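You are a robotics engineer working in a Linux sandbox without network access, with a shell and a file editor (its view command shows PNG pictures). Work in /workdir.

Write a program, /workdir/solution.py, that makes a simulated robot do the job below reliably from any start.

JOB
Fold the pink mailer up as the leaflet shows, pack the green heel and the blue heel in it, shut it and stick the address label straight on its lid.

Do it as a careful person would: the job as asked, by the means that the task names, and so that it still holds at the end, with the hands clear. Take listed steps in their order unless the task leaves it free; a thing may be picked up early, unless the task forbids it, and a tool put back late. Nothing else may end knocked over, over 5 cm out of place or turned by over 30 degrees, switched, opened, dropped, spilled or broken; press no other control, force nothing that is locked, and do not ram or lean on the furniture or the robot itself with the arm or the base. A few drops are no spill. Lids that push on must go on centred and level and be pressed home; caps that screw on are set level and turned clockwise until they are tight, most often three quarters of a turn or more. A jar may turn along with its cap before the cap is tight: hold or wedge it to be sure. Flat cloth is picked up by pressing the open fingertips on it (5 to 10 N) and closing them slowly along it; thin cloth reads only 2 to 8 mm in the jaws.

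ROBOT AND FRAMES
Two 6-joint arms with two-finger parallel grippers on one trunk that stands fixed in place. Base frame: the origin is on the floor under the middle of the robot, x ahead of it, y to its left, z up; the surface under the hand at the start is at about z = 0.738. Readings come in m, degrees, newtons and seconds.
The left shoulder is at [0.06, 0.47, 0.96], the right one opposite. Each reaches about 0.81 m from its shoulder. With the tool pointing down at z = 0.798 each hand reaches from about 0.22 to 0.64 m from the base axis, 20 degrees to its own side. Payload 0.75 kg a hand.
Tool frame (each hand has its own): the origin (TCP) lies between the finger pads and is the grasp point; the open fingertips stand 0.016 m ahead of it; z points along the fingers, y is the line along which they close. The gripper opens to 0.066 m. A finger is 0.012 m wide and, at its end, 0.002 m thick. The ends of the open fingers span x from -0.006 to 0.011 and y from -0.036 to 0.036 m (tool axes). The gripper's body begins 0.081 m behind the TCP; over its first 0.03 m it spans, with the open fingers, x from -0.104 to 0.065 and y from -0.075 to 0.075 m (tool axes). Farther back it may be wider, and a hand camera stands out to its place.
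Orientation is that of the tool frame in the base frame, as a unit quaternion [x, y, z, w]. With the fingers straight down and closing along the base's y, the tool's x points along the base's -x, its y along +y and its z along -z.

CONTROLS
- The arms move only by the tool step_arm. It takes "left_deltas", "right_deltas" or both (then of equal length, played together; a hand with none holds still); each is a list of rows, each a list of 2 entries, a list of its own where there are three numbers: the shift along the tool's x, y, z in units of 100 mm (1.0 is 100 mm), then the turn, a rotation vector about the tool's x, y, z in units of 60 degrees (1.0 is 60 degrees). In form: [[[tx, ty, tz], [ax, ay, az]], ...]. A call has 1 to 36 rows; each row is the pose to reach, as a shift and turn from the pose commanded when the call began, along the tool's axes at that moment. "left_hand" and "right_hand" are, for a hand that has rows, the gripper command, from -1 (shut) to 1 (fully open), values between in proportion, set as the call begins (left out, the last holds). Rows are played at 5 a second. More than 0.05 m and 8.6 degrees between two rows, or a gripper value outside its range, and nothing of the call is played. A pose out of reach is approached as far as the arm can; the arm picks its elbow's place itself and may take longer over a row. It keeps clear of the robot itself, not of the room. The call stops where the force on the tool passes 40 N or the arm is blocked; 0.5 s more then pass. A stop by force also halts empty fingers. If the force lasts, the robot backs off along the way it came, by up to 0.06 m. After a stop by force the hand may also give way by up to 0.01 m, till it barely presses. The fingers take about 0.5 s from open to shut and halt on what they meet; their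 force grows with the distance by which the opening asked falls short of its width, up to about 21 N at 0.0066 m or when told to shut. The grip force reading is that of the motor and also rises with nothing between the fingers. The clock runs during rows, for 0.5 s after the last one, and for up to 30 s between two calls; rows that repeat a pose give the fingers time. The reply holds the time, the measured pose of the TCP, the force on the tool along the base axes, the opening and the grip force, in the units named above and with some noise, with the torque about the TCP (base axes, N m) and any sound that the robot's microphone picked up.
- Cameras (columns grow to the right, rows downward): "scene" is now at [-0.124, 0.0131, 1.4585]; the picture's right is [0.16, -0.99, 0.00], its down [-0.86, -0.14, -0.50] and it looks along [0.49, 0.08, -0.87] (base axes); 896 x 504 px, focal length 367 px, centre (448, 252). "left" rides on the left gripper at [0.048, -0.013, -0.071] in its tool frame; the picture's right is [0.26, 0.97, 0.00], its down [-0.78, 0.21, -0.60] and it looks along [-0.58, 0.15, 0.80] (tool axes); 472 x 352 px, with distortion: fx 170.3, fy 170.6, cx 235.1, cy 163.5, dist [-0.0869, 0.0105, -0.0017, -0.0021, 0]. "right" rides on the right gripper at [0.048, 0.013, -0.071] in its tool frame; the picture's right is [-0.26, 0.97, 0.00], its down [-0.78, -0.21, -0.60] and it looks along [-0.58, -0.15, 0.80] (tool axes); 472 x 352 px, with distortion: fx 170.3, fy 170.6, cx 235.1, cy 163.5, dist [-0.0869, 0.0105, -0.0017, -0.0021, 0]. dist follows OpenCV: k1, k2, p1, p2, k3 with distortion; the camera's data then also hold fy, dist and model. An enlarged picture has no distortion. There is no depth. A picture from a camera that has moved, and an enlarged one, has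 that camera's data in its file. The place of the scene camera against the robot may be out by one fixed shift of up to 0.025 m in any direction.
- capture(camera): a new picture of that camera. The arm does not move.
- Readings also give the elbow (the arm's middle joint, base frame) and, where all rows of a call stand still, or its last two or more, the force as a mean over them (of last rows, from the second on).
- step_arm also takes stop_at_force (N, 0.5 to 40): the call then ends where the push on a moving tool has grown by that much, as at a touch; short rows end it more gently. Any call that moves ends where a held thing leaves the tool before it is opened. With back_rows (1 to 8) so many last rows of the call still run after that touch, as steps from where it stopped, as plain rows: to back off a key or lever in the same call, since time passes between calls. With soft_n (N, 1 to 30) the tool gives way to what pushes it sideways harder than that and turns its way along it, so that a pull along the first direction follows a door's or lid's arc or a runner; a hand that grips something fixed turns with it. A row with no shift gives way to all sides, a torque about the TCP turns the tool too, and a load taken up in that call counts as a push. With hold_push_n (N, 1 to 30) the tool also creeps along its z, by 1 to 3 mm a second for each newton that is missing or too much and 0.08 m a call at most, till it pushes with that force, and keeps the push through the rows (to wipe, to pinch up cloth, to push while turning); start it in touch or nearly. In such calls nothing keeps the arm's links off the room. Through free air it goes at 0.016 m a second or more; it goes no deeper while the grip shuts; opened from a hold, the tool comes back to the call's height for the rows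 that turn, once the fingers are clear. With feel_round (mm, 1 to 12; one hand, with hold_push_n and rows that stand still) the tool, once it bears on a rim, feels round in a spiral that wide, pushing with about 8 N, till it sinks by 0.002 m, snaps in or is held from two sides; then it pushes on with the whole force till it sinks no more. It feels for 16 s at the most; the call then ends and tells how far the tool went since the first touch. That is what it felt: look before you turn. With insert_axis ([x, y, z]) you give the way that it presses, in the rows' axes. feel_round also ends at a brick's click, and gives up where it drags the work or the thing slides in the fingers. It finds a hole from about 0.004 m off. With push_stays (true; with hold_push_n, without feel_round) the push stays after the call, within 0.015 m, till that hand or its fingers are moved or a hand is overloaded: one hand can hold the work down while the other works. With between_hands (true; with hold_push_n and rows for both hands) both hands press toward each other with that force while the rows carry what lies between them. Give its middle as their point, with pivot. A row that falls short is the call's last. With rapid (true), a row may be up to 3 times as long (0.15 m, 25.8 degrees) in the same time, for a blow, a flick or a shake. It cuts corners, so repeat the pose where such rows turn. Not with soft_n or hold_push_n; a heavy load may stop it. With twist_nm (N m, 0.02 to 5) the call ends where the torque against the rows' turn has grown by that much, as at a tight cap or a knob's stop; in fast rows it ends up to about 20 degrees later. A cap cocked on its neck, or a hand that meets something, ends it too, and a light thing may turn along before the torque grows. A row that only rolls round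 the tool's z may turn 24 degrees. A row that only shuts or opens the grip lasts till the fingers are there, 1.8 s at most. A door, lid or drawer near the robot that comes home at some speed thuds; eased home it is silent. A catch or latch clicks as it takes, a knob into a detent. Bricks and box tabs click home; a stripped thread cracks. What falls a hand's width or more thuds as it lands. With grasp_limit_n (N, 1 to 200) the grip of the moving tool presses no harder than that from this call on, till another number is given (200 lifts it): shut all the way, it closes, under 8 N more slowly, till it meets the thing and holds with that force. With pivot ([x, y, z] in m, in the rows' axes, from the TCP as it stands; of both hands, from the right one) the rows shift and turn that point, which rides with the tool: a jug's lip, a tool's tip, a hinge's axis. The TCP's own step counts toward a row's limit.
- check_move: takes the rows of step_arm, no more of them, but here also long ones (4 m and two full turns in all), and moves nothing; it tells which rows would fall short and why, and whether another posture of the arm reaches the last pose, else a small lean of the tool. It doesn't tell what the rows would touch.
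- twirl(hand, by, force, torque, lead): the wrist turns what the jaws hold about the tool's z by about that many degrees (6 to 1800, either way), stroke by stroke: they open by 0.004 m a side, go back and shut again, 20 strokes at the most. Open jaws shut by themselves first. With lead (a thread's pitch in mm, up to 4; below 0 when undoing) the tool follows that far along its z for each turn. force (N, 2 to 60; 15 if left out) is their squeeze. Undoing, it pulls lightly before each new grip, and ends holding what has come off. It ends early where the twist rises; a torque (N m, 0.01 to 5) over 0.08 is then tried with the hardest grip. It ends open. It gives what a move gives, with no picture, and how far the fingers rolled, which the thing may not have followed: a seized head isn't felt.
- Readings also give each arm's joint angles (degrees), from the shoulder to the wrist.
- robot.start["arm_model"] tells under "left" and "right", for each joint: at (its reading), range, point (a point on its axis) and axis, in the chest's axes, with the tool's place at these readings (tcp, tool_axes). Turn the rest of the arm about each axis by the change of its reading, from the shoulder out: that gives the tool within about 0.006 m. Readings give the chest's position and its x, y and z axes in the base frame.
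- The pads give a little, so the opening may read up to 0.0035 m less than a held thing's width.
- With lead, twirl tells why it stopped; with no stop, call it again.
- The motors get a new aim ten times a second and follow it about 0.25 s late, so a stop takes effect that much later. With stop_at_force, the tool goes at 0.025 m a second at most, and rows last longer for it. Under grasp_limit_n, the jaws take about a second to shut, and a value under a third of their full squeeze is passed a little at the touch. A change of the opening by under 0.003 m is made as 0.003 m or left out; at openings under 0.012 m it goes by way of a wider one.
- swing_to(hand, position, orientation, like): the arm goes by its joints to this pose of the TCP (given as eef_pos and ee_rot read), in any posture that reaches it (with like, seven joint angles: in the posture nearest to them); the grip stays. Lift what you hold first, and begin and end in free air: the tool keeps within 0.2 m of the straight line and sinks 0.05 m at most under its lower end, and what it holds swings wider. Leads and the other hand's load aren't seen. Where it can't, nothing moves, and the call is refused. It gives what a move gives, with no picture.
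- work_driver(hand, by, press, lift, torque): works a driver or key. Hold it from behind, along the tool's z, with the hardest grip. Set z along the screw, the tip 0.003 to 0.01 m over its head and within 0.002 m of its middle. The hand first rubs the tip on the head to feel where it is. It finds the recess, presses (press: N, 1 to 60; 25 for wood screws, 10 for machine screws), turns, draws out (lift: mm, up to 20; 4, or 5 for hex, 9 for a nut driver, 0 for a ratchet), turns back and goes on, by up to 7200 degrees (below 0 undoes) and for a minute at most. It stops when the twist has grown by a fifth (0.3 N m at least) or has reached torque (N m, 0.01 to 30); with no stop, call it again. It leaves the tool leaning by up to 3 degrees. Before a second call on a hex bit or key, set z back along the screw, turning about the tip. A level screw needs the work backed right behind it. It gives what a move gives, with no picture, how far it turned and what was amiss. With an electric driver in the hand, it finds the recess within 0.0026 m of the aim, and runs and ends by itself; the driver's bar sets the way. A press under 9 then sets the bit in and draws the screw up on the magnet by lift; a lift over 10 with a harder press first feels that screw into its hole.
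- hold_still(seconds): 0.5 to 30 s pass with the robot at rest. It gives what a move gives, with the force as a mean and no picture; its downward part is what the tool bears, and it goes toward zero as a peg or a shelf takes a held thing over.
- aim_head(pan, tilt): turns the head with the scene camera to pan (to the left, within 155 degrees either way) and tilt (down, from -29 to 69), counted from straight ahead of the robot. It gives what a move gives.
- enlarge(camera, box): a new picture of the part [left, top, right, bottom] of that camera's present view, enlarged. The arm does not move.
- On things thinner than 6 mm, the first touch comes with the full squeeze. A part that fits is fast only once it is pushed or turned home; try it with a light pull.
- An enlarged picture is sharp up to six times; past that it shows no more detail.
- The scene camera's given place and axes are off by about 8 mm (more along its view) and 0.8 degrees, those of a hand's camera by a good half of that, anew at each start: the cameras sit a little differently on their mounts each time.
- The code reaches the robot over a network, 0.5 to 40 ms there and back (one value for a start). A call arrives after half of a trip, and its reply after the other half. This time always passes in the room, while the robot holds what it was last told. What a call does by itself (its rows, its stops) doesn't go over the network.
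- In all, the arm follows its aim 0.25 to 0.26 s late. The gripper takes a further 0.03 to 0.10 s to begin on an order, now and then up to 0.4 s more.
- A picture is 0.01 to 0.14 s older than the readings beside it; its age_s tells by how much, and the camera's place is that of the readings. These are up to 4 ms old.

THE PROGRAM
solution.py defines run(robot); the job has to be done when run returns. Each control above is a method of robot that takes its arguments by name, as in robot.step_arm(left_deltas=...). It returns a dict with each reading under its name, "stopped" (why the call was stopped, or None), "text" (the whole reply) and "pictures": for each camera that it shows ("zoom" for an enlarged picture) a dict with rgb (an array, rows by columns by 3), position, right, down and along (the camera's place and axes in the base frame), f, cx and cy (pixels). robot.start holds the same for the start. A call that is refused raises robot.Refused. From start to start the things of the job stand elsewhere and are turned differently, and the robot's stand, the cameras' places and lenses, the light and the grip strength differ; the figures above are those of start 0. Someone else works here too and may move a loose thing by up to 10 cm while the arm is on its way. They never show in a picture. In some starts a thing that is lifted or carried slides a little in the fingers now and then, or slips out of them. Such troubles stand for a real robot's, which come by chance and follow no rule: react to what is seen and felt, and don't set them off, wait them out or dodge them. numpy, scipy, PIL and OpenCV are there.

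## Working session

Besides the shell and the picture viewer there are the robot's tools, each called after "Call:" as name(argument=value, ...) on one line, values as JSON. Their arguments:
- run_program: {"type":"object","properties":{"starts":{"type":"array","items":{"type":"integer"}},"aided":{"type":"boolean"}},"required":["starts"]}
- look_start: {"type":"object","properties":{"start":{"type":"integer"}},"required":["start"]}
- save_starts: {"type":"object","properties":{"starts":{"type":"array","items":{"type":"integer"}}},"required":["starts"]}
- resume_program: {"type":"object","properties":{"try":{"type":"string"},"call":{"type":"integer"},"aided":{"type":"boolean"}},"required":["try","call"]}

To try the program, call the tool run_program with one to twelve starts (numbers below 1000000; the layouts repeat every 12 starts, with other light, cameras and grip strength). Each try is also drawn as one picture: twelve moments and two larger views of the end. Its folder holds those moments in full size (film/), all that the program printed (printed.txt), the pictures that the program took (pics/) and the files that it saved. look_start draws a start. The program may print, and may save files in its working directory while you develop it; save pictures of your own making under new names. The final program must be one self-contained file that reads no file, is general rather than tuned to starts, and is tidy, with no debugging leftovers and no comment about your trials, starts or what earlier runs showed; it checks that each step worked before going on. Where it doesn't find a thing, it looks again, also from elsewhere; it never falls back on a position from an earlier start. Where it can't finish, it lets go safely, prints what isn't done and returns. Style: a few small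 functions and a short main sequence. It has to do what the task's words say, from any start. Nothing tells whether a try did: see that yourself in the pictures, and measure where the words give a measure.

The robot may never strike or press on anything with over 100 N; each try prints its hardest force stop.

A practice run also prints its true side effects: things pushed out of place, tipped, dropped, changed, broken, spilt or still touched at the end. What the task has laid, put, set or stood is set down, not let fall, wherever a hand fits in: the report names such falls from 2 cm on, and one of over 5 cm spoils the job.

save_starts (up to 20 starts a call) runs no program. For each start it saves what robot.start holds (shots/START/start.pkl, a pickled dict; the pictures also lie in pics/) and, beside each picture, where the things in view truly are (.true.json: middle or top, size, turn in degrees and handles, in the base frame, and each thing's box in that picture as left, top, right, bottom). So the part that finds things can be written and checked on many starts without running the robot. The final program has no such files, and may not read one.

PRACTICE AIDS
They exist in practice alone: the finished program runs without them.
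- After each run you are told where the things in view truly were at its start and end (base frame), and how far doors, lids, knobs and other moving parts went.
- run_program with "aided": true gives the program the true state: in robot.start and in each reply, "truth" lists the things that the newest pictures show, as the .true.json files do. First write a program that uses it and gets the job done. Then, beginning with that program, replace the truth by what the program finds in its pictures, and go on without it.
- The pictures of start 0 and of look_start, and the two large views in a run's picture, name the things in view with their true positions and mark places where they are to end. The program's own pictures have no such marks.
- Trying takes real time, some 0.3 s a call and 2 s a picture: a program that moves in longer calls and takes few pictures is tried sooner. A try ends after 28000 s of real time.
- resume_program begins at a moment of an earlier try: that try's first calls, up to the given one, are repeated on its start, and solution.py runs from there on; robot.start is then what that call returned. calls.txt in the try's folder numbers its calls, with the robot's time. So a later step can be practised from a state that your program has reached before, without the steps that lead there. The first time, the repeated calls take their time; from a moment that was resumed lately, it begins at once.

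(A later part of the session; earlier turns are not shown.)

```bash
cd /workdir/dev; cat p25_box.py p3_see.py p55_look.py
```

```text
# ---------------------------------------------------------------- the mailer
# Its frame is in mm: the origin is on the table under the floor's middle, x to the right, y toward the lid.

X, Y, Z = np.eye(3)
# Each panel: the panel it hangs on, a point of its crease, the way it sticks out, its outline on the right half.
MIDDLE_PANELS = {
    'floor': (None, (0, 0), Y, [(88.3, -54), (88.3, 54)]),
    'front': ('floor', (0, -54), -Y, [(85, -54), (85, -114), (13, -114)]),
    'back': ('floor', (0, 54), Y, [(85, 54), (85, 115.3)]),
    'lid': ('back', (0, 115.3), Y, [(77, 115.3), (77, 220)]),
    'tuck': ('lid', (0, 220), Y, [(72.2, 220), (72.2, 252), (70.5, 260.4), (65.8, 267.6), (58.6, 272.3), (50.2, 274)])}
SIDE_PANELS = {
    'front ear': ('front', (85, 0), [(85, -112.5), (109, -110.5), (134, -96.3), (134, -60.5), (130, -56.7), (85, -56.7)]),
    'back ear': ('back', (85, 0), [(85, 56.7), (130, 56.7), (134, 60.5), (134, 96.3), (109, 110.5), (85, 112.5)]),
    'outer': ('floor', (88.3, 0), [(88.3, -55.3), (149.2, -55.3), (149.2, 55.3), (88.3, 55.3)]),
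    'top': ('outer', (149.2, 0), [(149.2, -51.5), (156, -51.2), (156, 51.2), (149.2, 51.5)]),
    'inner': ('top', (156, 0), [(156, -51.2), (214, -48), (214, 48), (156, 51.2)]),
    'wing': ('lid', (77, 0), [(77, 117), (87, 119), (95, 123), (105, 131), (115, 142.5), (128.3, 162), (128.3, 194.5), (77, 213)])}


def panel_table():
    """Every panel, named as (kind, side), with its parent, crease, outward way and corners."""
    table = {}
    for kind, (parent, crease, out, half) in MIDDLE_PANELS.items():
        corners = half + [(-x, y) for x, y in half[::-1]]
        table[kind, 0] = (parent and (parent, 0), vec(*crease, 1.5), out, np.array([(*p, 1.5) for p in corners]))
    for side in (-1, 1):
        for kind, (parent, crease, corners) in SIDE_PANELS.items():
            table[kind, side] = ((parent, side * (parent in SIDE_PANELS)), vec(side * crease[0], 0, 1.5), side * X,
                                 np.array([(side * x, y, 1.5) for x, y in corners]))
    return table


PANELS = panel_table()
FRONT, BACK, LID, TUCK = (('front', 0), ('back', 0), ('lid', 0), ('tuck', 0))


def folded(angles):
    """Where each panel of the flat blank goes when its creases stand at these angles."""
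    places = {None: np.eye(4)}
    for name, (parent, crease, out, _) in PANELS.items():
        M = turn(np.cross(out, Z) * rad(angles.get(name, 0)))
        places[name] = places[parent] @ pose(crease - M @ crease, M)
    return places


# ---------------------------------------------------------------- pictures

class View:
    """An undistorted picture with its camera's pose."""

    def __init__(self, picture):
        self.rgb = np.asarray(picture['rgb'], np.float32)
        self.f, self.centre = picture['f'], vec(picture['cx'], picture['cy'])
        U, _, V = np.linalg.svd(np.column_stack([picture['right'], picture['down'], picture['along']]))
        self.camera = pose(picture['position'], U @ V)

    def pixels(self, points):
        """Where points given in the camera's frame fall."""
        return points[..., :2] / np.maximum(points[..., 2:], 1e-3) * self.f + self.centre

    def project(self, points):
        return self.pixels(apply(inv(self.camera), points))

    def on_level(self, pixels, z):
        """Where the rays through these pixels meet the level z."""
        rays = np.c_[(pixels - self.centre) / self.f, np.ones(len(pixels))] @ self.camera[:3, :3].T
        return self.camera[:3, 3] + rays * (z - self.camera[2, 3]) / np.minimum(rays[:, 2:], -1e-3)

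    def within(self, points):
        mask = np.zeros(self.rgb.shape[:2], np.uint8)
        fill(mask, self.project(points), 1)
        return mask > 0

    def votes(self, backdrop=None):
        """For each pixel, 1 if it is pinker or far brighter than the table, -1 if not, near 0 if it tells nothing.

        In front of the leaflet, only what differs from the backdrop picture counts as card.
        """
        rgb, shown = cv2.GaussianBlur(self.rgb, (0, 0), 0.8), self.within(SHOWN)
        red, green, blue = cv2.split(rgb)
        lit = (red > 0.3 * np.percentile(red[shown], 97)) & (red > 0.8 * blue)
        pink, bright = (layer - np.percentile(layer[lit & shown], 35) for layer in (pinkness(rgb), np.log(green + blue + 30)))
        vote = 50 * pink + 10 * np.maximum(bright - 0.2, 0)
        if backdrop:
            was, behind = cv2.GaussianBlur(backdrop.rgb, (0, 0), 0.8), self.within(BEHIND)
            pinker = pinkness(rgb) - np.minimum(pinkness(was), np.percentile(pinkness(was)[behind], 75))
            vote, shown = np.where(behind, np.minimum(50 * pinker, abs(rgb - was).max(2) / 6), vote), shown | behind
        return np.where(lit, np.clip(vote - 2.2, -1, 1), -0.2) * shown


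def pinkness(rgb):
    return rgb @ np.float32([1, -2, 1]) / (rgb.sum(2) + 30)


def fill(image, pixels, value):
    cv2.fillConvexPoly(image, cv2.convexHull(np.int32(np.clip(pixels, -9000, 9000) * 16)), value, shift=4)


# The table as the scene camera sees it, between the robot's plate and the leaflets.
SHOWN = np.array([(0.18, -0.3, 0.835), (0.18, 0.52, 0.835), (0.55, 0.58, 0.738), (0.55, -0.3, 0.738)])
BEHIND = np.array([(x, y, 0.738) for x in (0.55, 0.9) for y in (-0.3, 0.58)])
HALF_OUTLINE = [
    [(13, -114), (85, -114), (85, -112.5), (109, -110.5), (134, -96.3), (134, -60.5), (130, -56.7)],
    [(132, -55.3), (149.2, -55.3), (149.2, -51.5), (214, -48), (214, -39)], [(214, -18), (214, 18)],
    [(214, 39), (214, 48), (149.2, 51.5), (149.2, 55.3), (132, 55.3)],
    [(130, 56.7), (134, 60.5), (134, 96.3), (109, 110.5), (85, 112.5)],
    [(87, 119), (95, 123), (105, 131), (115, 142.5), (128.3, 162), (128.3, 194.5), (77, 213), (77, 220), (72.2, 220),
     (72.2, 252), (70.5, 260.4), (65.8, 267.6), (58.6, 272.3), (50.2, 274), (0, 274)],
    [(79.3, 17), (79.3, 39), (83.7, 39), (83.7, 17)], [(79.3, -39), (79.3, -17), (83.7, -17), (83.7, -39)]]


def outline():
    """Points along the flat blank's cut edges, and their outward normals."""
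    points, normals = [], []
    for chain in HALF_OUTLINE:
        for a, b in zip(np.array(chain), np.array(chain[1:])):
            n, t = int(norm(b - a) / 3), unit(b - a)
            for k in range(n if n > 1 else 0):
                x, y = a + (b - a) * (k + 0.5) / n
                points += [(x, y, 3), (-x, y, 3)]
                normals += [(t[1], -t[0], 0), (-t[1], -t[0], 0)]
    return np.array(points) / 1000, np.array(normals)


def fit_flat(view, T, reaches=(40, 25, 14, 8, 5, 3, 3)):
    """Refines the flat blank's pose T in the camera's frame; also gives the share of edge points that fit."""
    P, N = outline()
    smooth = cv2.GaussianBlur(view.rgb, (0, 0), 1.5)
    light = cv2.GaussianBlur(view.rgb @ np.float32([0.4, 0, 0.6]), (0, 0), 1)
    pink = np.float32(light > 0.55 * np.percentile(light, 95))
    dark = np.float32(smooth.max(2) < 45)
    for reach in reaches:
        C = apply(T, P)
        u = view.pixels(C)
        t = view.pixels(apply(T, P + 1e-4 * np.cross([0, 0, 1], N))) - u
        n = t[:, ::-1] * (1, -1) / (norm(t, axis=1, keepdims=True) + 1e-12)
        n *= np.sign((n * (view.pixels(apply(T, P + 1e-4 * N)) - u)).sum(1))[:, None]
        s = np.arange(-reach - 4, reach + 4.01, 0.5)
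        S = u[:, None] + s[None, :, None] * n[:, None]
        v, pk, dk = (map_coordinates(im, [S[..., 1], S[..., 0]], order=1, mode='nearest') for im in (light, pink, dark))
        G = (v[:, 7:-9] - v[:, 9:-7]) * (pk[:, :-16] > 0.5) * (dk[:, 16:] < 0.5)
        k = np.clip((G * (1 - 0.5 * abs(s[8:-8]) / reach)).argmax(1), 1, G.shape[1] - 2)
        a, b, c = (G[np.arange(len(k)), k + j] for j in (-1, 0, 1))
        found = u + n * (s[8:-8][k] + 0.5 * np.clip(0.5 * (a - c) / np.minimum(a - 2 * b + c, -1e-6), -1, 1))[:, None]
        ok = (C[:, 2] > 0.03) & (u > 5).all(1) & (u < vec(*light.shape[::-1]) - 5).all(1) & (b > 6)
        if ok.sum() < 60:
            return T, 0

        def off(x):
            return ((view.pixels(apply(T @ small(x), P[ok])) - found[ok]) * n[ok]).sum(1)
        fit = least_squares(off, np.zeros(6), loss='cauchy', f_scale=max(0.5, reach / 5), x_scale=[1e-3] * 3 + [1e-2] * 3)
        T = T @ small(fit.x)
    good = (abs(off(np.zeros(6))) < 1).sum()
    return T, good / max(ok.sum(), 200)


def flat_pose(x, y, yaw, z):
    return pose((x, y, z), rz(yaw))


ERROR_SPREAD = np.r_[rad([0.5, 0.5, 0.6, 2, 1.2, 2.5]), [0.005] * 3, rad([0.3] * 3), [0.005] * 3, rad([0.5] * 3)]


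def calibrate(rig, sights, box):
    """Fits both arms' errors and the blank's place to sights: (arm, joints, camera mount, blank in camera)."""
    def unpack(x):
        return {arm: x[4 + 18 * i:22 + 18 * i] * ERROR_SPREAD for i, arm in enumerate(rig.arms)}

    def off(x):
        errors, B, out = unpack(x), flat_pose(*x[:4]), [x[4:] * 0.4]
        for arm, q, mount, seen in sights:
            E = inv(arm.tool(q, errors[arm]) @ small(errors[arm][12:]) @ mount) @ B @ inv(seen)
            out += [E[:3, 3] * 1000, rotvec(E[:3, :3]) * 250]
        return np.concatenate(out)
    start = np.r_[box[:2, 3], np.arctan2(box[1, 0], box[0, 0]), box[2, 3], np.zeros(36)]
    fit = least_squares(off, start, loss='soft_l1', x_scale=np.r_[[0.005] * 4, np.ones(36)])
    for arm, error in unpack(fit.x).items():
        arm.error = error
    return flat_pose(*fit.x[:4]), np.std(fit.fun[36:])


def yaw_of(T):
    return np.arctan2(T[1, 0], T[0, 0])


SLABS = {name: np.vstack([panel[3] - 1.5 * Z, panel[3] + 1.5 * Z]) for name, panel in PANELS.items()}


def sketch(view, box, angles):
    """The picture the mailer would make, with each panel in a number of its own."""
    places, image = folded(angles), np.zeros(view.rgb.shape[:2], np.uint8)
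    slabs = [apply(box, apply(places[name], slab) / 1000) for name, slab in SLABS.items()]
    middles = np.array([slab.mean(0) for slab in slabs])
    back = inv(view.camera)
    for k in np.argsort(2 * middles[:, 2] - norm(middles - view.camera[:3, 3], axis=1)):
        fill(image, view.pixels(apply(back, slabs[k])), int(k) + 1)
    return image


class Likeness:
    """Scores a sketch by how much pink it covers and by how evenly each of its panels is lit."""

    def __init__(self, view, backdrop=None):
        vote = view.votes(backdrop)
        card = np.maximum(vote, 0)
        shade = np.log(view.rgb.sum(2) + 60)
        shade -= np.average(shade, weights=card + 1e-9)
        self.view, self.area = view, card.sum() + 1
        self.sums = [np.r_[0, np.cumsum(layer, dtype=float)] for layer in (vote, card, card * shade)]
        self.card = card

    def __call__(self, box, angles):
        labels = sketch(self.view, box, angles).ravel()
        cuts = np.r_[0, np.flatnonzero(labels[1:] != labels[:-1]) + 1, len(labels)]
        vote, card, shade = (np.bincount(labels[cuts[:-1]], np.diff(total[cuts])) for total in self.sums)
        self.cover = card[1:].sum() / ((2 * card - vote)[1:].sum() + 1)
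        return vote[1:].sum() + 2 * (shade ** 2 / (card + 20)).sum()


def climb(score, x, step, finest):
    """Pattern search for a higher score, from steps of the given sizes down to the share finest of them."""
    x, best, share = np.array(x, float), score(x), 1
    while share >= finest:
        before = x
        for move in (*np.diag(step) * share, None):
            move = x - before if move is None else move
            for sign in (1, -1) if move.any() else ():
                found = best
                while (value := score(x + sign * move)) > best:
                    x, best = x + sign * move, value
                if best > found:
                    break
        if abs((x - before) / step).max() < 1.5 * share:
            share /= 2
    return x, best


def shifted(box, x):
    return box @ pose((x[0] / 1000, x[1] / 1000, 0), rz(rad(x[2])))


def align(likeness, box, angles, finest=0.1):
    x, score = climb(lambda x: likeness(shifted(box, x), angles), np.zeros(3), vec(16, 16, 6), finest)
    return score, shifted(box, x)


def search(likeness, z, angles):
    """Finds the mailer anywhere on the table."""
    view = likeness.view
    points = view.on_level(np.argwhere(cv2.erode(likeness.card, np.ones((5, 5))) > 0.8)[::5, ::-1], z)
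    points = points[(points[:, 0] < 0.58) & (points[:, 1] > -0.3)]
    if len(points) < 20:
        raise Failed('the mailer is not in sight')
    guesses = [flat_pose(*np.median(points, 0)[:2], rad(yaw), z) @ pose((0, -0.06, 0)) for yaw in range(0, 360, 20)]
    _, box = max((align(likeness, box, angles, 1) for box in guesses), key=lambda found: found[0])
    return align(likeness, box, angles)[1]


TURNS = np.array([rz(rad(yaw)) for yaw in range(360)])


def patches(view, mask, z, shapes):
    """Poses on the level z of the things in the mask that have one of these shapes (mm), the likeliest first."""
    found, ways = [], TURNS[::5, :2, 0]
    for contour, shape in product(cv2.findContours(np.uint8(mask), cv2.RETR_LIST, cv2.CHAIN_APPROX_SIMPLE)[0], shapes):
        if cv2.contourArea(hull := cv2.convexHull(contour)) > 200:
            points = view.on_level(hull[:, 0], z)
            ray = points.mean(0) - view.camera[:3, 3]
            reach = (np.c_[ways, ways @ ray[:2] / -ray[2]] @ TURNS @ shape.T).max(2)
            gaps = (1000 * points[:, :2] @ ways.T).max(0) - reach
            middles = gaps @ ways * 2 / len(ways)
            gaps -= middles @ ways.T
            yaw = gaps.std(1).argmin()
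            misfit = gaps[yaw].std() + 0.25 * abs(gaps[yaw].mean())
            if misfit < 2.6 and (abs(middles[yaw] - (410, 120)) < (270, 480)).all():
                found.append((misfit, flat_pose(*middles[yaw] / 1000, rad(yaw), z)))
    patches.misfits = sorted(round(m, 2) for m, _ in found)
    return [T for _, T in sorted(found, key=lambda item: item[0])]


HEEL = np.array([(x, y, 15 + 0.145 * x) for x, y in [(-26.5, -21), (-26.5, 21), *(TURNS[np.r_[-90:91:15], :2, 0] * 22.5 + (4, 0))]])
LABEL = np.array(list(product((-42.5, 42.5), (-35, 35), (0,))))
COLOURS = ('green', 'blue')


def coloured(view, colour):
    red, green, blue = cv2.split(cv2.GaussianBlur(view.rgb, (0, 0), 0.8))
    return green > np.maximum(1.08 * red, blue) + 6 if colour == 'green' else blue > np.maximum(1.2 * red, green) + 10


def heels_in(view, colour, table):
    """A heel's sides may be too dark to show their colour."""
    return patches(view, coloured(view, colour), table, (HEEL, np.vstack([HEEL, HEEL * (1, 1, 0)])))


def labels_in(view, z):
    white = cv2.GaussianBlur(view.rgb, (0, 0), 0.8).min(2)
    for share in (0.72, 0.85, 0.93, 0.6):
        for T in patches(view, white > share * np.percentile(white, 99.5), z, (LABEL,)):
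            yield T @ pose(M=rz(np.pi * (T[0, 1] < 0)))


def track(likeness, box, angles, expected):
    """Fits the mailer's place and creases to a picture. The creases with an expected angle are tried at every angle."""
    hoped = angles | expected
    names = [name for name in hoped if name in expected or name[1] == 0]
    prior = vec(*map(hoped.get, names))

    def state(x):
        return shifted(box, x), angles | dict(zip(names, x[3:]))

    def score(x):
        return likeness(*state(x)) - 1e-4 * likeness.area * abs(x[3:] - prior).sum()

    def fit(creases):
        x = np.r_[climb(lambda x: score(np.r_[x, creases]), np.zeros(3), vec(16, 16, 6), 0.2)[0], creases]
        for _ in range(2):
            for k in (3 + names.index(name) for name in expected):
                x = max((np.r_[x[:k], a, x[k + 1:]] for a in (x[k], *range(-16, 125, 8))), key=score)
            x = climb(score, x, np.r_[2, 2, 1, np.full(len(names), 6)], 0.2)[0]
        return x
    found = state(max(map(fit, (prior, [angles.get(name, 0) for name in names])), key=score))
    likeness(*found)
    return *found, likeness.cover


# ---------------------------------------------------------------- looking

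def region(frame, xs, ys, zs):
    return apply(frame, np.array([(x, y, z) for x in xs for y in ys for z in zs]) / 1000)


TABLE = region(np.eye(4), (200, 620), (-300, 620), (738, 820))
BENCH = np.array([(0.24, -0.12, 0.74), (0.3, 0.42, 0.74), (0.52, 0.22, 0.94)])


def viewpoints(arm, box, rng):
    """Varied poses, each in easy reach from the last, from which the hand's camera sees the blank."""
    for _ in range(5000):
        z = rz(rng.uniform(-np.pi, np.pi)) @ ry(rad(rng.uniform(0, 55))) @ -Z
        M = axes(z, Y) @ rz(rng.uniform(-2.5, 2.5))
        p = apply(box, vec(0, 0.05, 0) + rng.uniform(-0.06, 0.06, 3) * (1, 1, 0)) - M @ vec(-0.3, 0, 0.95) * rng.uniform(0.11, 0.2)
        body = p - 0.13 * z
        if p[2] - box[2, 3] > (0.1 if body[1] > 0.08 else 0.15) and 0.28 < min(p[0], body[0]) and max(p[0], body[0]) < 0.47:
            postures = map(arm.posture, line(arm.goal, pose(p, M))[::-1])
            if all(slack(q) > 8 and q[4] > 0.3 and abs(q[3]) < 1.6 for q in postures):
                yield pose(p, M)


def sight_blank(rig, arm, rng):
    """Measures the blank from nine places with a hand's camera."""
    sights, guess = [], rig.box
    for _, T in zip(range(16), viewpoints(arm, rig.box, rng)):
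        rig.go(arm, T, rest=2)
        view = rig.from_hand(arm)
        for shift in sorted(product((0, -30, 30), repeat=2), key=norm):
            seen, share = fit_flat(view, inv(view.camera) @ shifted(guess, (*shift, 0)))
            if share > 0.8:
                sights.append((arm, arm.q, view.mount, seen))
                guess = flat_pose(*(view.camera @ seen)[:2, 3], yaw_of(guess), guess[2, 3])
                break
        rig.mark(f'sight {share:.2f} {shift}')
        if len(sights) == 9:
            break
    rig.go(arm, up(arm.goal, 40))
    rig.travel(arm, rest_pose(arm))
    if len(sights) < 6:
        raise Failed(f'the {arm.name} camera does not find the blank')
    return sights


def find_blank(rig, z):
    """The flat blank's pose in the scene camera's frame."""
    rig.box = search(Likeness(rig.scene(TABLE)), z, {})
    view = rig.scene(region(rig.box, (-220, 220), (-120, 280), (0,)))
    seen, share = fit_flat(view, inv(view.camera) @ rig.box)
    rig.mark(f'blank {share:.2f}')
    if share < 0.5:
        raise Failed('the blank is not in sight')
    return seen


def survey(rig, rng):
    """Calibrates both arms and the scene camera against the flat blank."""
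    for arm in rig.arms:
        rig.swing(arm, arm.posture(rest_pose(arm)))
    rig.robot.aim_head(pan=10, tilt=55)
    rig.eye = View(rig.robot.capture(camera='scene')['pictures']['scene'])
    before = find_blank(rig, TABLE[0, 2])
    box, scatter = calibrate(rig, [sight for arm in rig.arms for sight in sight_blank(rig, arm, rng)], rig.box)
    after = find_blank(rig, TABLE[0, 2])
    rig.box, rig.eye.camera = box, box @ inv(after)
    rig.backdrop = rig.scene(BENCH)
    rig.mark(f'scatter {scatter:.2f} z {box[2, 3]:.4f} moved {norm((after - before)[:3, 3]):.4f}')
    if scatter > 1.2 or norm((after - before)[:2, 3]) > 0.002:
        raise Failed('the views of the blank disagree')


def look(rig, expected={}):
    """Brings the mailer's place and creases up to date; expected are the angles that a step should have left."""
    found = rig.track(Likeness(rig.scene(BENCH), rig.backdrop), rig.box, rig.angles, expected)
    if found[2] < 0.7:
        likeness = Likeness(rig.scene(TABLE))
        elsewhere = search(likeness, rig.box[2, 3], rig.angles | expected)
        found = max(found, rig.track(likeness, elsewhere, rig.angles, expected), key=lambda fit: fit[2])
    rig.box, rig.angles, _ = found


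def seek(rig, arm, what, find):
    """Looks for a thing with the scene camera, then from several places with a hand's camera."""
    for x, y in ((0, 0), (300, 400), (420, 300), (330, 150)):
        if x:
            rig.travel(arm, hand(np.eye(4), (x, -arm.side * y, 1030), (0, 0), Y), OPEN / 1000)
        for view in (rig.scene(TABLE), rig.from_hand(arm)) if x else (rig.scene(TABLE),):
            for T in find(view):
                return T
    raise Failed(f'{what} is not in sight')
```

```bash
cd /workdir/dev; cat p5_moves.py
```

```text
# ---------------------------------------------------------------- moves on the mailer

OPEN = 66


def sd(a):
    return np.sin(rad(a))


def cd(a):
    return np.cos(rad(a))


def up(T, mm):
    return pose((0, 0, mm / 1000)) @ T


def hand(frame, p, lean, close, finger=0, width=OPEN):
    """A tip pose in mm of the frame. The hand leans by (x, y) degrees; finger = +-1 puts that finger's tip at p."""
    M = turn(np.cross(Z, rad(vec(*lean[:2], 0)))) @ axes(-Z, close)
    return frame @ pose((vec(*p) - finger * width / 2 * M[:, 1]) / 1000, M)


def rest_pose(arm):
    return hand(np.eye(4), (300, -400 * arm.side, 1000), (0, 0), arm.side * X)


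def aside(rig, arm, T):
    """T moved up and out to where the hand can turn clear of the mailer."""
    (x, y, z), (x0, y0, z0) = T[:3, 3], rig.box[:3, 3]
    return pose((np.clip(x, 0.27, max(x0 + 0.06, 0.3)), y0 - arm.side * max(arm.side * (y0 - y), 0.2), np.clip(z, z0 + 0.15, 1)), T[:3, :3])


def come(rig, arm, T, width=None):
    """Turns the hand, beside the mailer, the way that T has it."""
    rig.go(arm, aside(rig, arm, arm.goal), rest=0, spare=90)
    rig.travel(arm, aside(rig, arm, T), None if width is None else width / 1000)


def leave(rig, arm):
    """Lets go, draws the fingers back and takes the hand aside."""
    free = up(arm.goal, 10 * (arm.goal[2, 2] < -0.7))
    arm.push, arm.offset = np.zeros(3), np.zeros(3)
    if norm(aside(rig, arm, arm.goal) - arm.goal) > 0.02:
        if arm.squeeze > 3 and arm.width > 0.0005:
            rig.grip(arm, arm.width + 0.016)
        back = free @ pose((0, 0, -0.04))
        high = up(back, max(0, 110 - 1000 * (back - rig.box)[2, 3]))
        rig.go(arm, arm.goal, free, blend(free, back, 0.25), back, high, aside(rig, arm, high), spare=90)


def bear(rig, arm, force):
    """Adjusts the downward push of a hand that stands on the card."""
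    for _ in range(4):
        if abs(arm.force[2] - force) > 3:
            arm.push[2] -= 0.7 * (force - arm.force[2])
            rig.play({arm: [arm.goal]}, rest=2)


def land(rig, arm, T):
    """Sets a fingertip lightly on the table."""
    rig.go(arm, up(T, 6))
    rig.settle(arm)
    for force in (3, 5, 7, 9):
        arm.push = -force * Z
        rig.go(arm, T, step=0.002, rest=2)
        if rig.miss(arm)[2] < 0.0013:
            break
    rig.mark(f'landed{force}', arm)
    arm.offset[2] -= (force - 3) * GIVE @ jacobian(arm.side, arm.q)[2] ** 2
    arm.push = -3 * Z


def press(rig, arm, T, force, width=OPEN, high=100):
    come(rig, arm, T, width)
    rig.go(arm, up(T, high), up(T, 6))
    rig.settle(arm)
    arm.push = vec(0, 0, -0.6 * force)
    rig.go(arm, T, step=0.002, rest=2)
    bear(rig, arm, force)


def hold(rig, arm, x, y, lean, force=20, width=OPEN, flip=1):
    """Holds the card down with both fingertips."""
    press(rig, arm, hand(rig.box, (x, y, 3.5 + 4.8 * sd(lean)), (arm.side * lean, 0), flip * arm.side * Y), force, width)


def lift_off(rig, arm, mm=100):
    arm.push = np.zeros(3)
    rig.go(arm, arm.goal, up(arm.goal, 10), up(arm.goal, mm))


def drag(rig, target, spot):
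    """Drags the mailer under the left fingertips, a short way at a time, till the spot is where the target has it."""
    arm, T, force = rig.left, hand(rig.box, spot, (0, 0), rig.box[1, :3]), 15
    way = (target - rig.box)[:3] @ vec(*spot, 1000) / 1000
    press(rig, arm, T, force, high=70)
    arm.push[:2] = 0.45 * force * unit(way[:2])
    for leg in line(T, pose(way) @ T):
        rig.go(arm, leg, step=0.008, rest=0)
        rig.mark('leg', arm)
        bear(rig, arm, force)
    rig.box = pose(way) @ rig.box


def swivel(rig, angle):
    """Turns the flat blank by pushing on a side edge of its tuck flap."""
    arm, side, pivot = rig.left, np.sign(angle), pose((0, -0.06, 0))

    def at(share, gap=0):
        box = rig.box @ pivot @ pose(M=rz(share * angle)) @ inv(pivot)
        return hand(pose(apply(box, vec(side * (78 + gap), 238, 0) / 1000)), (0, 0, 0), (-8, 14) if side > 0 else (0, -3), -X)
    come(rig, arm, at(0, 7), 0)
    rig.go(arm, up(at(0, 7), 60), rest=0)
    land(rig, arm, at(0, 7))
    arm.push = vec(0, 3 * side, -4)
    for share in np.linspace(0, 1, int(abs(angle) / rad(10)) + 2)[1:]:
        rig.go(arm, at(share), step=0.008)
        rig.mark('swivel', arm)
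    rig.box = rig.box @ pivot @ pose(M=rz(angle)) @ inv(pivot)


def place_blank(rig, target):
    angle = yaw_of(inv(rig.box) @ target)
    roomy = pose((0, -0.1 * min(angle, 0), 0)) @ target
    if abs(angle) > rad(3) and norm((roomy - rig.box) @ vec(0, 0.07, 0, 1)) < 0.025:
        swivel(rig, angle)
    else:
        drag(rig, roomy, (0, 70, 3.5))


def prise(rig, arm, hinge, out, length, close, angle, force):
    """Lifts a flat flap by the friction of one fingertip that the gripper presses against its edge."""
    finger, holder, way = np.sign(close @ out), rig.other(arm), rig.box[:3, :3] @ out

    def at(a, gap, z=0):
        return hand(rig.box, hinge + (length * cd(a) + gap) * out + (length * sd(a) + z) * Z, 6 * out, close, finger)
    come(rig, arm, at(0, 4), OPEN)
    rig.go(arm, at(0, 10, 90), at(0, 10, 20), rest=0)
    land(rig, arm, at(0, 5))
    arm.push, holder.push[:2] = -2 * Z - 1.4 * force * way, 1.4 * force * way[:2]
    rig.play({arm: [at(0, 1.5)], holder: [holder.goal]})
    rig.grip(arm, 0, force=force)
    rig.mark('edge', *rig.arms)
    reached = 0
    for a in range(6, angle + 12, 6):
        arm.push = -1.4 * force * (way * cd(a) + Z * sd(a))
        rig.go(arm, at(a, 1.5), step=0.002, rest=0)
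        rig.mark(f'arc{a}', arm)
        if arm.width < 0.003 or arm.squeeze < 0.5:
            break
        reached = deg(np.arcsin(min(rig.fingertip(arm, finger)[2] / length, 1)))
        if reached > angle:
            break
    arm.push, holder.push[:2] = np.zeros(3), 0
    rig.play({arm: line(arm.goal, at(0, 6, length * sd(reached) + 5), 0.006), holder: [holder.goal]}, {arm: OPEN / 1000})
    return reached


def behind(hinge, out, length, a):
    """Where a fingertip stands to push a flap from behind at angle a."""
    if a < 90:
        depth = np.interp(a, (40, 90), (20, 10))
        return hinge + ((length + 1.5) * cd(a) + 1.5 * sd(a) - 0.3 * depth * cd(a)) * out + max(length * sd(a) - depth, 5) * Z
    return hinge + ((length - 10) * cd(a) + 1.5 * sd(a)) * out + ((length - 10) * sd(a) + 1.5 - 1.5 * cd(a)) * Z


def pinch(rig, arm, least=0.5):
    rig.grip(arm, 0)
    rig.mark('pinch', arm)
    if arm.width < least / 1000:
        raise Failed(f'the {arm.name} fingers came up empty')


def grip_tuck(rig):
    arm, hinge = rig.left, vec(50, 220, 0)
    path = [hinge + (0, 60, 40), hinge + (0, 60, 3.5), hinge + (0, 49, 3.5)] + [behind(hinge, Y, 54, a) for a in range(18, 80, 10)]
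    path = [hand(rig.box, p, (0, 12), -Y, -1) for p in path]
    come(rig, arm, path[0], OPEN)
    rig.go(arm, up(path[0], 30))
    rig.go(arm, *path[:2], step=0.008)
    rig.settle(arm, 0.0015)
    rig.go(arm, *path[2:], step=0.008)
    rig.go(arm, hand(rig.box, hinge + (0, 32 * cd(78), 32 * sd(78)), (0, 12), -Y), grip=0, step=0.011)
    pinch(rig, arm)


def tuck_pose(rig, floor, back, tuck):
    """The pinch on the tuck flap at these angles of the floor (about its front crease), the back wall and the flap."""
    places = folded({FRONT: floor, BACK: back, TUCK: tuck})
    p = apply(inv(places[FRONT]), apply(places[TUCK], vec(50, 252, 1.5)) + places[BACK][:3, 1])
    return hand(rig.box, p, (0, 90 - floor - back - tuck), rz(rad(-0.7 * max(back - 105, 0))) @ -Y)


def carry_tuck(rig, stages):
    rig.go(rig.left, *[tuck_pose(rig, *stage) for stage in stages], step=0.012)
    rig.mark('carry', rig.left)


def press_crease(rig, arm, T, wall, seconds):
    """Presses the front (-1) or back (1) wall down until it stands at 150 degrees."""
    for force in range(24, 70, 5):
        arm.push = rig.box[:3, :3] @ vec(0, -0.3 * wall, -0.8) * force
        rig.go(arm, T, step=0.003)
        _, y, z = rig.fingertip(arm, 1)
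        if deg(np.arctan2(z - 1.5, wall * y - 54)) > 145.5 or norm(arm.force) > 32:
            break
    rig.note(rig.robot.hold_still(seconds=seconds))
    rig.mark(f'pressed{force}', arm)
    arm.push = np.zeros(3)


def behind_lid(rig, a, length=None):
    p = behind(vec(0, 54, 0), Y, length or np.interp(a, (95, 125), (166, 100)), a) + np.interp(a, (90, 120), (6, 0)) * Y
    return hand(rig.box, p, (0, np.interp(a, (80, 110), (0, 20))), -Y)


def flatten_back(rig):
    arm, at = rig.left, partial(behind_lid, rig)
    first = int(min(rig.angles[BACK] - 9, 70))
    round_the_wing = [pose(rig.box[:3, :3] @ vec(*p) / 1000) @ at(first) for p in ((-180, 30, 70), (-30, 30, 25))]
    come(rig, arm, round_the_wing[0], 0)
    rig.go(arm, *round_the_wing)
    rig.go(arm, *map(at, (*range(first, 111, 10), 125)), at(130, 60), step=0.015)
    press_crease(rig, arm, at(148, 60), 1, 2)
    rig.go(arm, at(130, 60), *map(at, range(125, 69, -10)), pose(-0.19 * rig.box[:3, 0]) @ up(at(66), 20))


def right_back(rig, arm):
    """Stands the back wall upright by a push on the lid's wing."""
    def at(a, x=100):
        return hand(rig.box, (arm.side * x, 64 + 135 * cd(a), 135 * sd(a)), (arm.side * 32, 0), X)
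    come(rig, arm, at(52, 165), 0)
    rig.go(arm, at(52, 165))
    rig.go(arm, *map(at, (52, 70, 94, 70)), at(70, 165), step=0.015)


def flatten_front(rig):
    arm, hinge = rig.left, vec(45, -54, 0)

    def at(a, y=0, z=0):
        return hand(rig.box, behind(hinge, -Y, 60, a) + (0, y, z), (-12, np.interp(a + y, (0, 30), (0, -11))), -Y, 1)
    come(rig, arm, at(10, -11, 90), OPEN)
    rig.go(arm, at(10, -11, 90), at(10, -11, 30))
    rig.settle(arm, 0.0015)
    rig.go(arm, at(10, -11, 2), *map(at, range(15, 131, 10)), step=0.008)
    rig.mark('front up', arm)
    press_crease(rig, arm, at(148), -1, 2)
    rig.go(arm, *map(at, range(130, 69, -20)), at(70, 0, 40))


# Along a back ear's swing: its angle, the hand's lean outward and backward, its twist, the fingertip's height and gap.
BACK_EAR_WAY = np.transpose([(-30, 38, 2, 21, 23, 3), (-10, 38, 5, 18, 19, 3), (10, 38, 5, 14, 17, 4), (30, 38, 3, 8, 16, 5), (60, 38, -8, -6, 19, 7),
                             (90, 38, -16, -10, 23, 7), (120, 36, -24, -12, 28, 7), (150, 33, -28, -12, 32, 6), (175, 33, -29, -12, 33, 4)])


def back_ear_pose(frame, side, e):
    out, back, twist, z, gap = (np.interp(e, BACK_EAR_WAY[0], row) for row in BACK_EAR_WAY[1:])
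    p = (side * (85 + 38 * cd(max(e, -10)) + gap * sd(e)), 54 - 38 * sd(e) + gap * cd(e), z)
    return hand(frame, p, (side * out, back), rz(rad(side * twist)) @ -Y, -1, 56)


def fold_back_ear(rig, arm):
    """Swings an ear right round, so that it springs back to square."""
    def at(e):
        return back_ear_pose(rig.box, arm.side, e)
    outside = pose(rig.box[:3, 0] * arm.side * 0.025) @ up(at(-30), 45)
    come(rig, arm, outside, 56)
    rig.go(arm, outside, at(-30))
    for angles in ((-10, 5, 20, 35), (50, 65, 80, 95), (110, 125, 140), (155, 175)):
        rig.go(arm, *map(at, angles), step=0.006)
        rig.mark(f'ear{angles[-1]}', arm)
    rig.go(arm, *map(at, range(160, 69, -15)), pose(rig.box[:3, 0] * arm.side * 0.06) @ up(at(70), 90))


def fold_front_ear(rig, arm):
    """Pushes an ear round with the front finger, then squeezes it against the front wall with the rear one."""
    def at(x, y, z, finger=0, width=0, lean=28, twist=-10):
        return hand(rig.box, (arm.side * x, y, z), (arm.side * lean, -3), rz(rad(arm.side * twist)) @ -Y, finger, width)
    come(rig, arm, at(118, -84, 85, 1, 44), 44)
    rig.go(arm, at(118, -84, 85, 1, 44), at(118, -84, 16, 1, 44))
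    rig.go(arm, *[at(x, y, 17, 1, 44) for x, y in ((124, -54), (117, -32), (104, -22), (91, -32))], step=0.006)
    rig.mark('ear a', arm)
    rig.grip(arm, 0, 2)
    rig.go(arm, at(93, -32, 24, twist=12), step=0.008)
    rig.grip(arm, 0.046, 2)
    rig.mark('opened', arm)
    rig.go(arm, at(91, -22, 28, -1, 46, 22, 10), at(55, -22, 33, -1, 46, 16, 0), step=0.008)
    rig.mark('ear b', arm)
    rig.go(arm, at(52, -52, 33, lean=16, twist=0), grip=0, step=0.004, rest=3)
    rig.mark('ear c', arm)


def let_go(rig, arm):
    rig.go(arm, pose(rig.box[:3, 1] * 0.01) @ arm.goal, grip=0.06)
    rig.go(arm, up(arm.goal, 60), step=0.015)


def carry_tray(rig, arm, *places):
    """Moves the pinched tray through places."""
    arm.push = np.zeros(3)
    rig.go(arm, *[B @ inv(rig.box) @ arm.goal for B in places], step=0.012)
    rig.box = places[-1]


def set_down(rig, arm, place):
    carry_tray(rig, arm, up(place, 8))
    arm.push = -14 * Z
    rig.go(arm, up(arm.goal, -8), step=0.003, rest=2)
    rig.box = place


def start_side(rig, arm, place):
    """Lifts the tray, slips a finger under its side flap and bends that up."""
    out, hinge, holder = arm.side * X, vec(arm.side * 88.3, -15, 0), rig.other(arm)

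    def at(p):
        return hand(place, p, 20 * out, rz(rad(-15 * arm.side)) @ X, arm.side)
    carry_tray(rig, holder, up(rig.box, 15), up(place, 35) @ pose(M=ry(rad(-6 * arm.side))))
    rig.mark('lifted', holder)
    rig.travel(arm, at(hinge + 140 * out + 130 * Z), grip=OPEN / 1000)
    rig.go(arm, at(hinge + 140 * out + 25 * Z), at(hinge + 118 * out + 25 * Z), step=0.015)
    rig.mark('under', arm)
    set_down(rig, holder, place)
    rig.mark('down', *rig.arms)
    rig.go(arm, *[at(behind(hinge, out, 126, a)) for a in range(20, 101, 10)], step=0.012)
    rig.mark('side up', *rig.arms)
    rig.go(arm, *[at(behind(hinge, out, 126, a) + z * Z) for a, z in ((70, 0), (50, 0), (50, 50))])


def fold_side(rig, arm):
    out, hinge = arm.side * X, vec(arm.side * 88.3, -15, 0)

    def raising(a, z=0):
        return hand(rig.box, behind(hinge, out, 126, a) + z * Z, 26 * out, rz(rad(-25 * arm.side * cd(a))) @ X)

    def rolling(x, z, lean, width=48):
        return hand(rig.box, (arm.side * x, -15, z), lean * out, X, -arm.side, width)
    come(rig, arm, raising(22, 90), 0)
    rig.go(arm, raising(22, 90), raising(22, 28), *[raising(a, -5) for a in range(50, 91, 10)], step=0.012)
    rig.mark('side up', arm)
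    rig.go(arm, rolling(94, 104, 24), rolling(91, 87, 24), grip=0.048, step=0.012)
    arm.push = -4 * Z
    for way in ([(77, 85, 26), (67, 77, 26)], [(62, 65, 24), (62, 53, 20)], [(59, 41, 16), (56, 28, 12)], [(60, 13, -5)]):
        rig.go(arm, *[rolling(*p) for p in way], step=0.006)
        rig.mark('roll', arm)
    arm.push = np.zeros(3)
    rig.go(arm, rolling(80, 15, -5, 10), grip=0, rest=4)
    rig.mark('squeezed', arm)
    x = arm.side * rig.fingertip(arm)[0] - 5
    clicks = rig.clicks
    for _ in range(4):
        arm.push = -8 * Z
        rig.go(arm, rolling(x, 14, -11, 10), grip=0, rest=3)
        rig.mark('rocked', arm)
        if rig.clicks > clicks:
            break
        rig.grip(arm, 0, force=5)
        rig.go(arm, rolling(x, 14, 5, 10))
        rig.grip(arm, 0)
    arm.push = np.zeros(3)
    rig.go(arm, rolling(x, 14, 0, 10))


def seat_side(rig, arm):
    x = rig.fingertip(arm)[0]

    def at(inward, y, z, twist):
        return hand(rig.box, (x - arm.side * inward, y, z), (0, 0), rz(rad(-arm.side * twist)) @ X)
    rig.go(arm, at(0, -15, 74, 0), grip=0.03, step=0.015)
    rig.go(arm, at(2, -30, 71, 40), grip=0, rest=2)
    rig.settle(arm)
    arm.push = -24 * Z
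    rig.go(arm, at(2, -30, 64, 40), step=0.003, rest=3)
    rig.mark('seat', arm)
    lift_off(rig, arm, 20)


def on_panel(rig, name, angles):
    """The frame in which a panel keeps the coordinates it has in the flat blank."""
    T = folded(angles)[name]
    return rig.box @ pose(T[:3, 3] / 1000, T[:3, :3])


def wing_pose(rig, side, lid, wing, back=0, lean=15):
    frame = on_panel(rig, ('wing', side), {('back', 0): 88, ('lid', 0): lid, ('wing', side): wing})
    ahead = np.interp(lid, (10, 54), (20, 13))
    M = ry(rad(0.02 * side * wing)) @ axes(vec(-side * sd(ahead), -cd(ahead), sd(lean) * sd(wing)), side * Z)
    return frame @ pose((vec(side * 109, 183, 1.5) - back * M[:, 2] * (1, 1, 0)) / 1000, M)


def tuck_wings(rig):
    def both(*stages, grip=None, rest=1):
        rig.play({arm: [wing_pose(rig, arm.side, *stage) for stage in stages] for arm in rig.arms}, grip and dict.fromkeys(rig.arms, grip), rest)
    for arm in rig.arms:
        come(rig, arm, wing_pose(rig, arm.side, 0, 0, 50), 40)
        rig.go(arm, wing_pose(rig, arm.side, 0, 0, 50))
    both(*[(0, 0, back) for back in (35, 20, 10, 0)])
    both((0, 0), grip=1e-9, rest=3)
    rig.mark('wings', *rig.arms)
    both(*[(0, wing) for wing in range(5, 51, 5)], rest=0)
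    for arm in rig.arms:
        arm.push = -4 * arm.side * rig.box[:3, 0]
    both(*[(0, wing) for wing in range(53, 99, 5)])
    rig.mark('bent', *rig.arms)
    for arm in rig.arms:
        arm.push[2] = -5
    both(*[(lid, 98) for lid in (*range(3, 19, 3), *range(22, 55, 4))])
    rig.mark('lid', *rig.arms)
    left, right = rig.arms

    def leave(arm, lean):
        arm.push = np.zeros(3)
        rig.play({arm: [wing_pose(rig, arm.side, 50, 88, back, lean) for back in (0, 0, 0, 10, 25, 40, 55)]}, {arm: 0.022})
        rig.mark('out', *rig.arms)
        rig.go(arm, pose(arm.side * 0.03 * rig.box[:3, 0]) @ up(arm.goal, 30), step=0.015)
        rig.mark('left', *rig.arms)

    def on_lid(z):
        return hand(rig.box, (10, -12, z), (25, 0), Y)
    left.push = -4 * Z
    right.push = np.zeros(3)
    rig.play({left: [wing_pose(rig, -1, 50, 88, 0, lean) for lean in (10, 5, 0)], right: [wing_pose(rig, 1, 50, 88)]})
    rig.mark('straight', *rig.arms)
    leave(right, 15)
    come(rig, right, on_lid(190), 0)
    rig.go(right, on_lid(190), on_lid(150))
    rig.go(right, on_lid(114), step=0.008)
    rig.shot('on lid', *rig.arms)
    leave(left, 0)
    right.push = -6 * Z
    rig.go(right, on_lid(88), step=0.006)
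    rig.mark('pressed', right)
    right.push = np.zeros(3)
    rig.go(right, on_lid(150), step=0.012)
    rig.go(right, on_lid(200))
    rig.go(right, aside(rig, right, right.goal))


def bend_tuck(rig, lid, tuck):
    """Pushes the tuck flap's edge toward the lid's hinge with the side of the shut fingers."""
    arm = rig.right

    def at(lid, tuck, gap=0):
        p = apply(folded({('back', 0): 90, ('lid', 0): lid, ('tuck', 0): tuck})['tuck', 0], vec(6, 274, 0))
        return hand(rig.box, p, (25, np.interp(tuck, (30, 110), (12, -10))), Y) @ pose(vec(0, -8.5 - 0.9 * gap, 15 - 0.4 * gap) / 1000)
    come(rig, arm, at(lid, tuck, 35), 0)
    rig.go(arm, at(lid, tuck, 35), at(lid, tuck, 10))
    arm.push = rig.box[:3, :3] @ vec(0, 4, -2)
    rig.go(arm, at(lid, tuck), at(lid, tuck + 20), at(48, 60), at(48, 80), at(47, 100), at(45, 124), step=0.007)
    rig.mark('tuck', *rig.arms)
    arm.push = np.zeros(3)
    rig.go(arm, at(47, 100), at(47, 70), at(47, 60, 25), step=0.01)
    rig.go(arm, up(arm.goal, 50))


def tuck_in(rig):
    """Rolls the tuck flap under with the front finger while the rear one brings the lid down."""
    arm = rig.right

    def at(y, z, lean):
        return hand(rig.box, (6, y + rig.fingertip(rig.left)[1] - 58.3, z), (25, lean), Y, -1, 50)
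    rig.go(arm, at(-62, 165, 0), grip=0.05)
    arm.push = rig.box[:3, :3] @ vec(0, 3, -2)
    rig.go(arm, at(-63, 126, -4), at(-54, 106, -8), at(-35, 99, -12), step=0.008)
    rig.mark('rolled', *rig.arms)
    rig.go(arm, at(-35, 99, -12))
    rig.settle(arm, 0.003)
    rig.mark('settled', *rig.arms)
    arm.push[2] = -5
    rig.go(arm, at(-37, 82, -12), at(-46, 70, -12), step=0.005)
    rig.mark('close', *rig.arms)
    arm.push, arm.offset = np.zeros(3), np.zeros(3)
    rig.go(arm, at(-52, 80, -12), at(-54, 100, -12), at(-54, 135, 0), step=0.012)


def shut_lid(rig):
    left, right = rig.arms
    stop = [hand(rig.box, (0, y, z), (-35, 24), -Y) for y, z in ((79, 125), (79, 45), (59, 45))]
    come(rig, left, stop[0], 0)
    rig.go(left, *stop)
    bend_tuck(rig, rig.angles[LID], rig.angles[TUCK])
    tuck_in(rig)
    rig.mark('free', right)
    rig.go(right, hand(rig.box, (6, -30, 125), (25, 0), Y), grip=0)
    rig.go(right, up(right.goal, -45), step=0.008)
    right.push = -16 * Z
    rig.go(right, up(right.goal, -15), step=0.004, rest=3)
    rig.mark('shut', right)
    lift_off(rig, right)
    rig.go(left, *stop[::-1], aside(rig, left, stop[0]))
```

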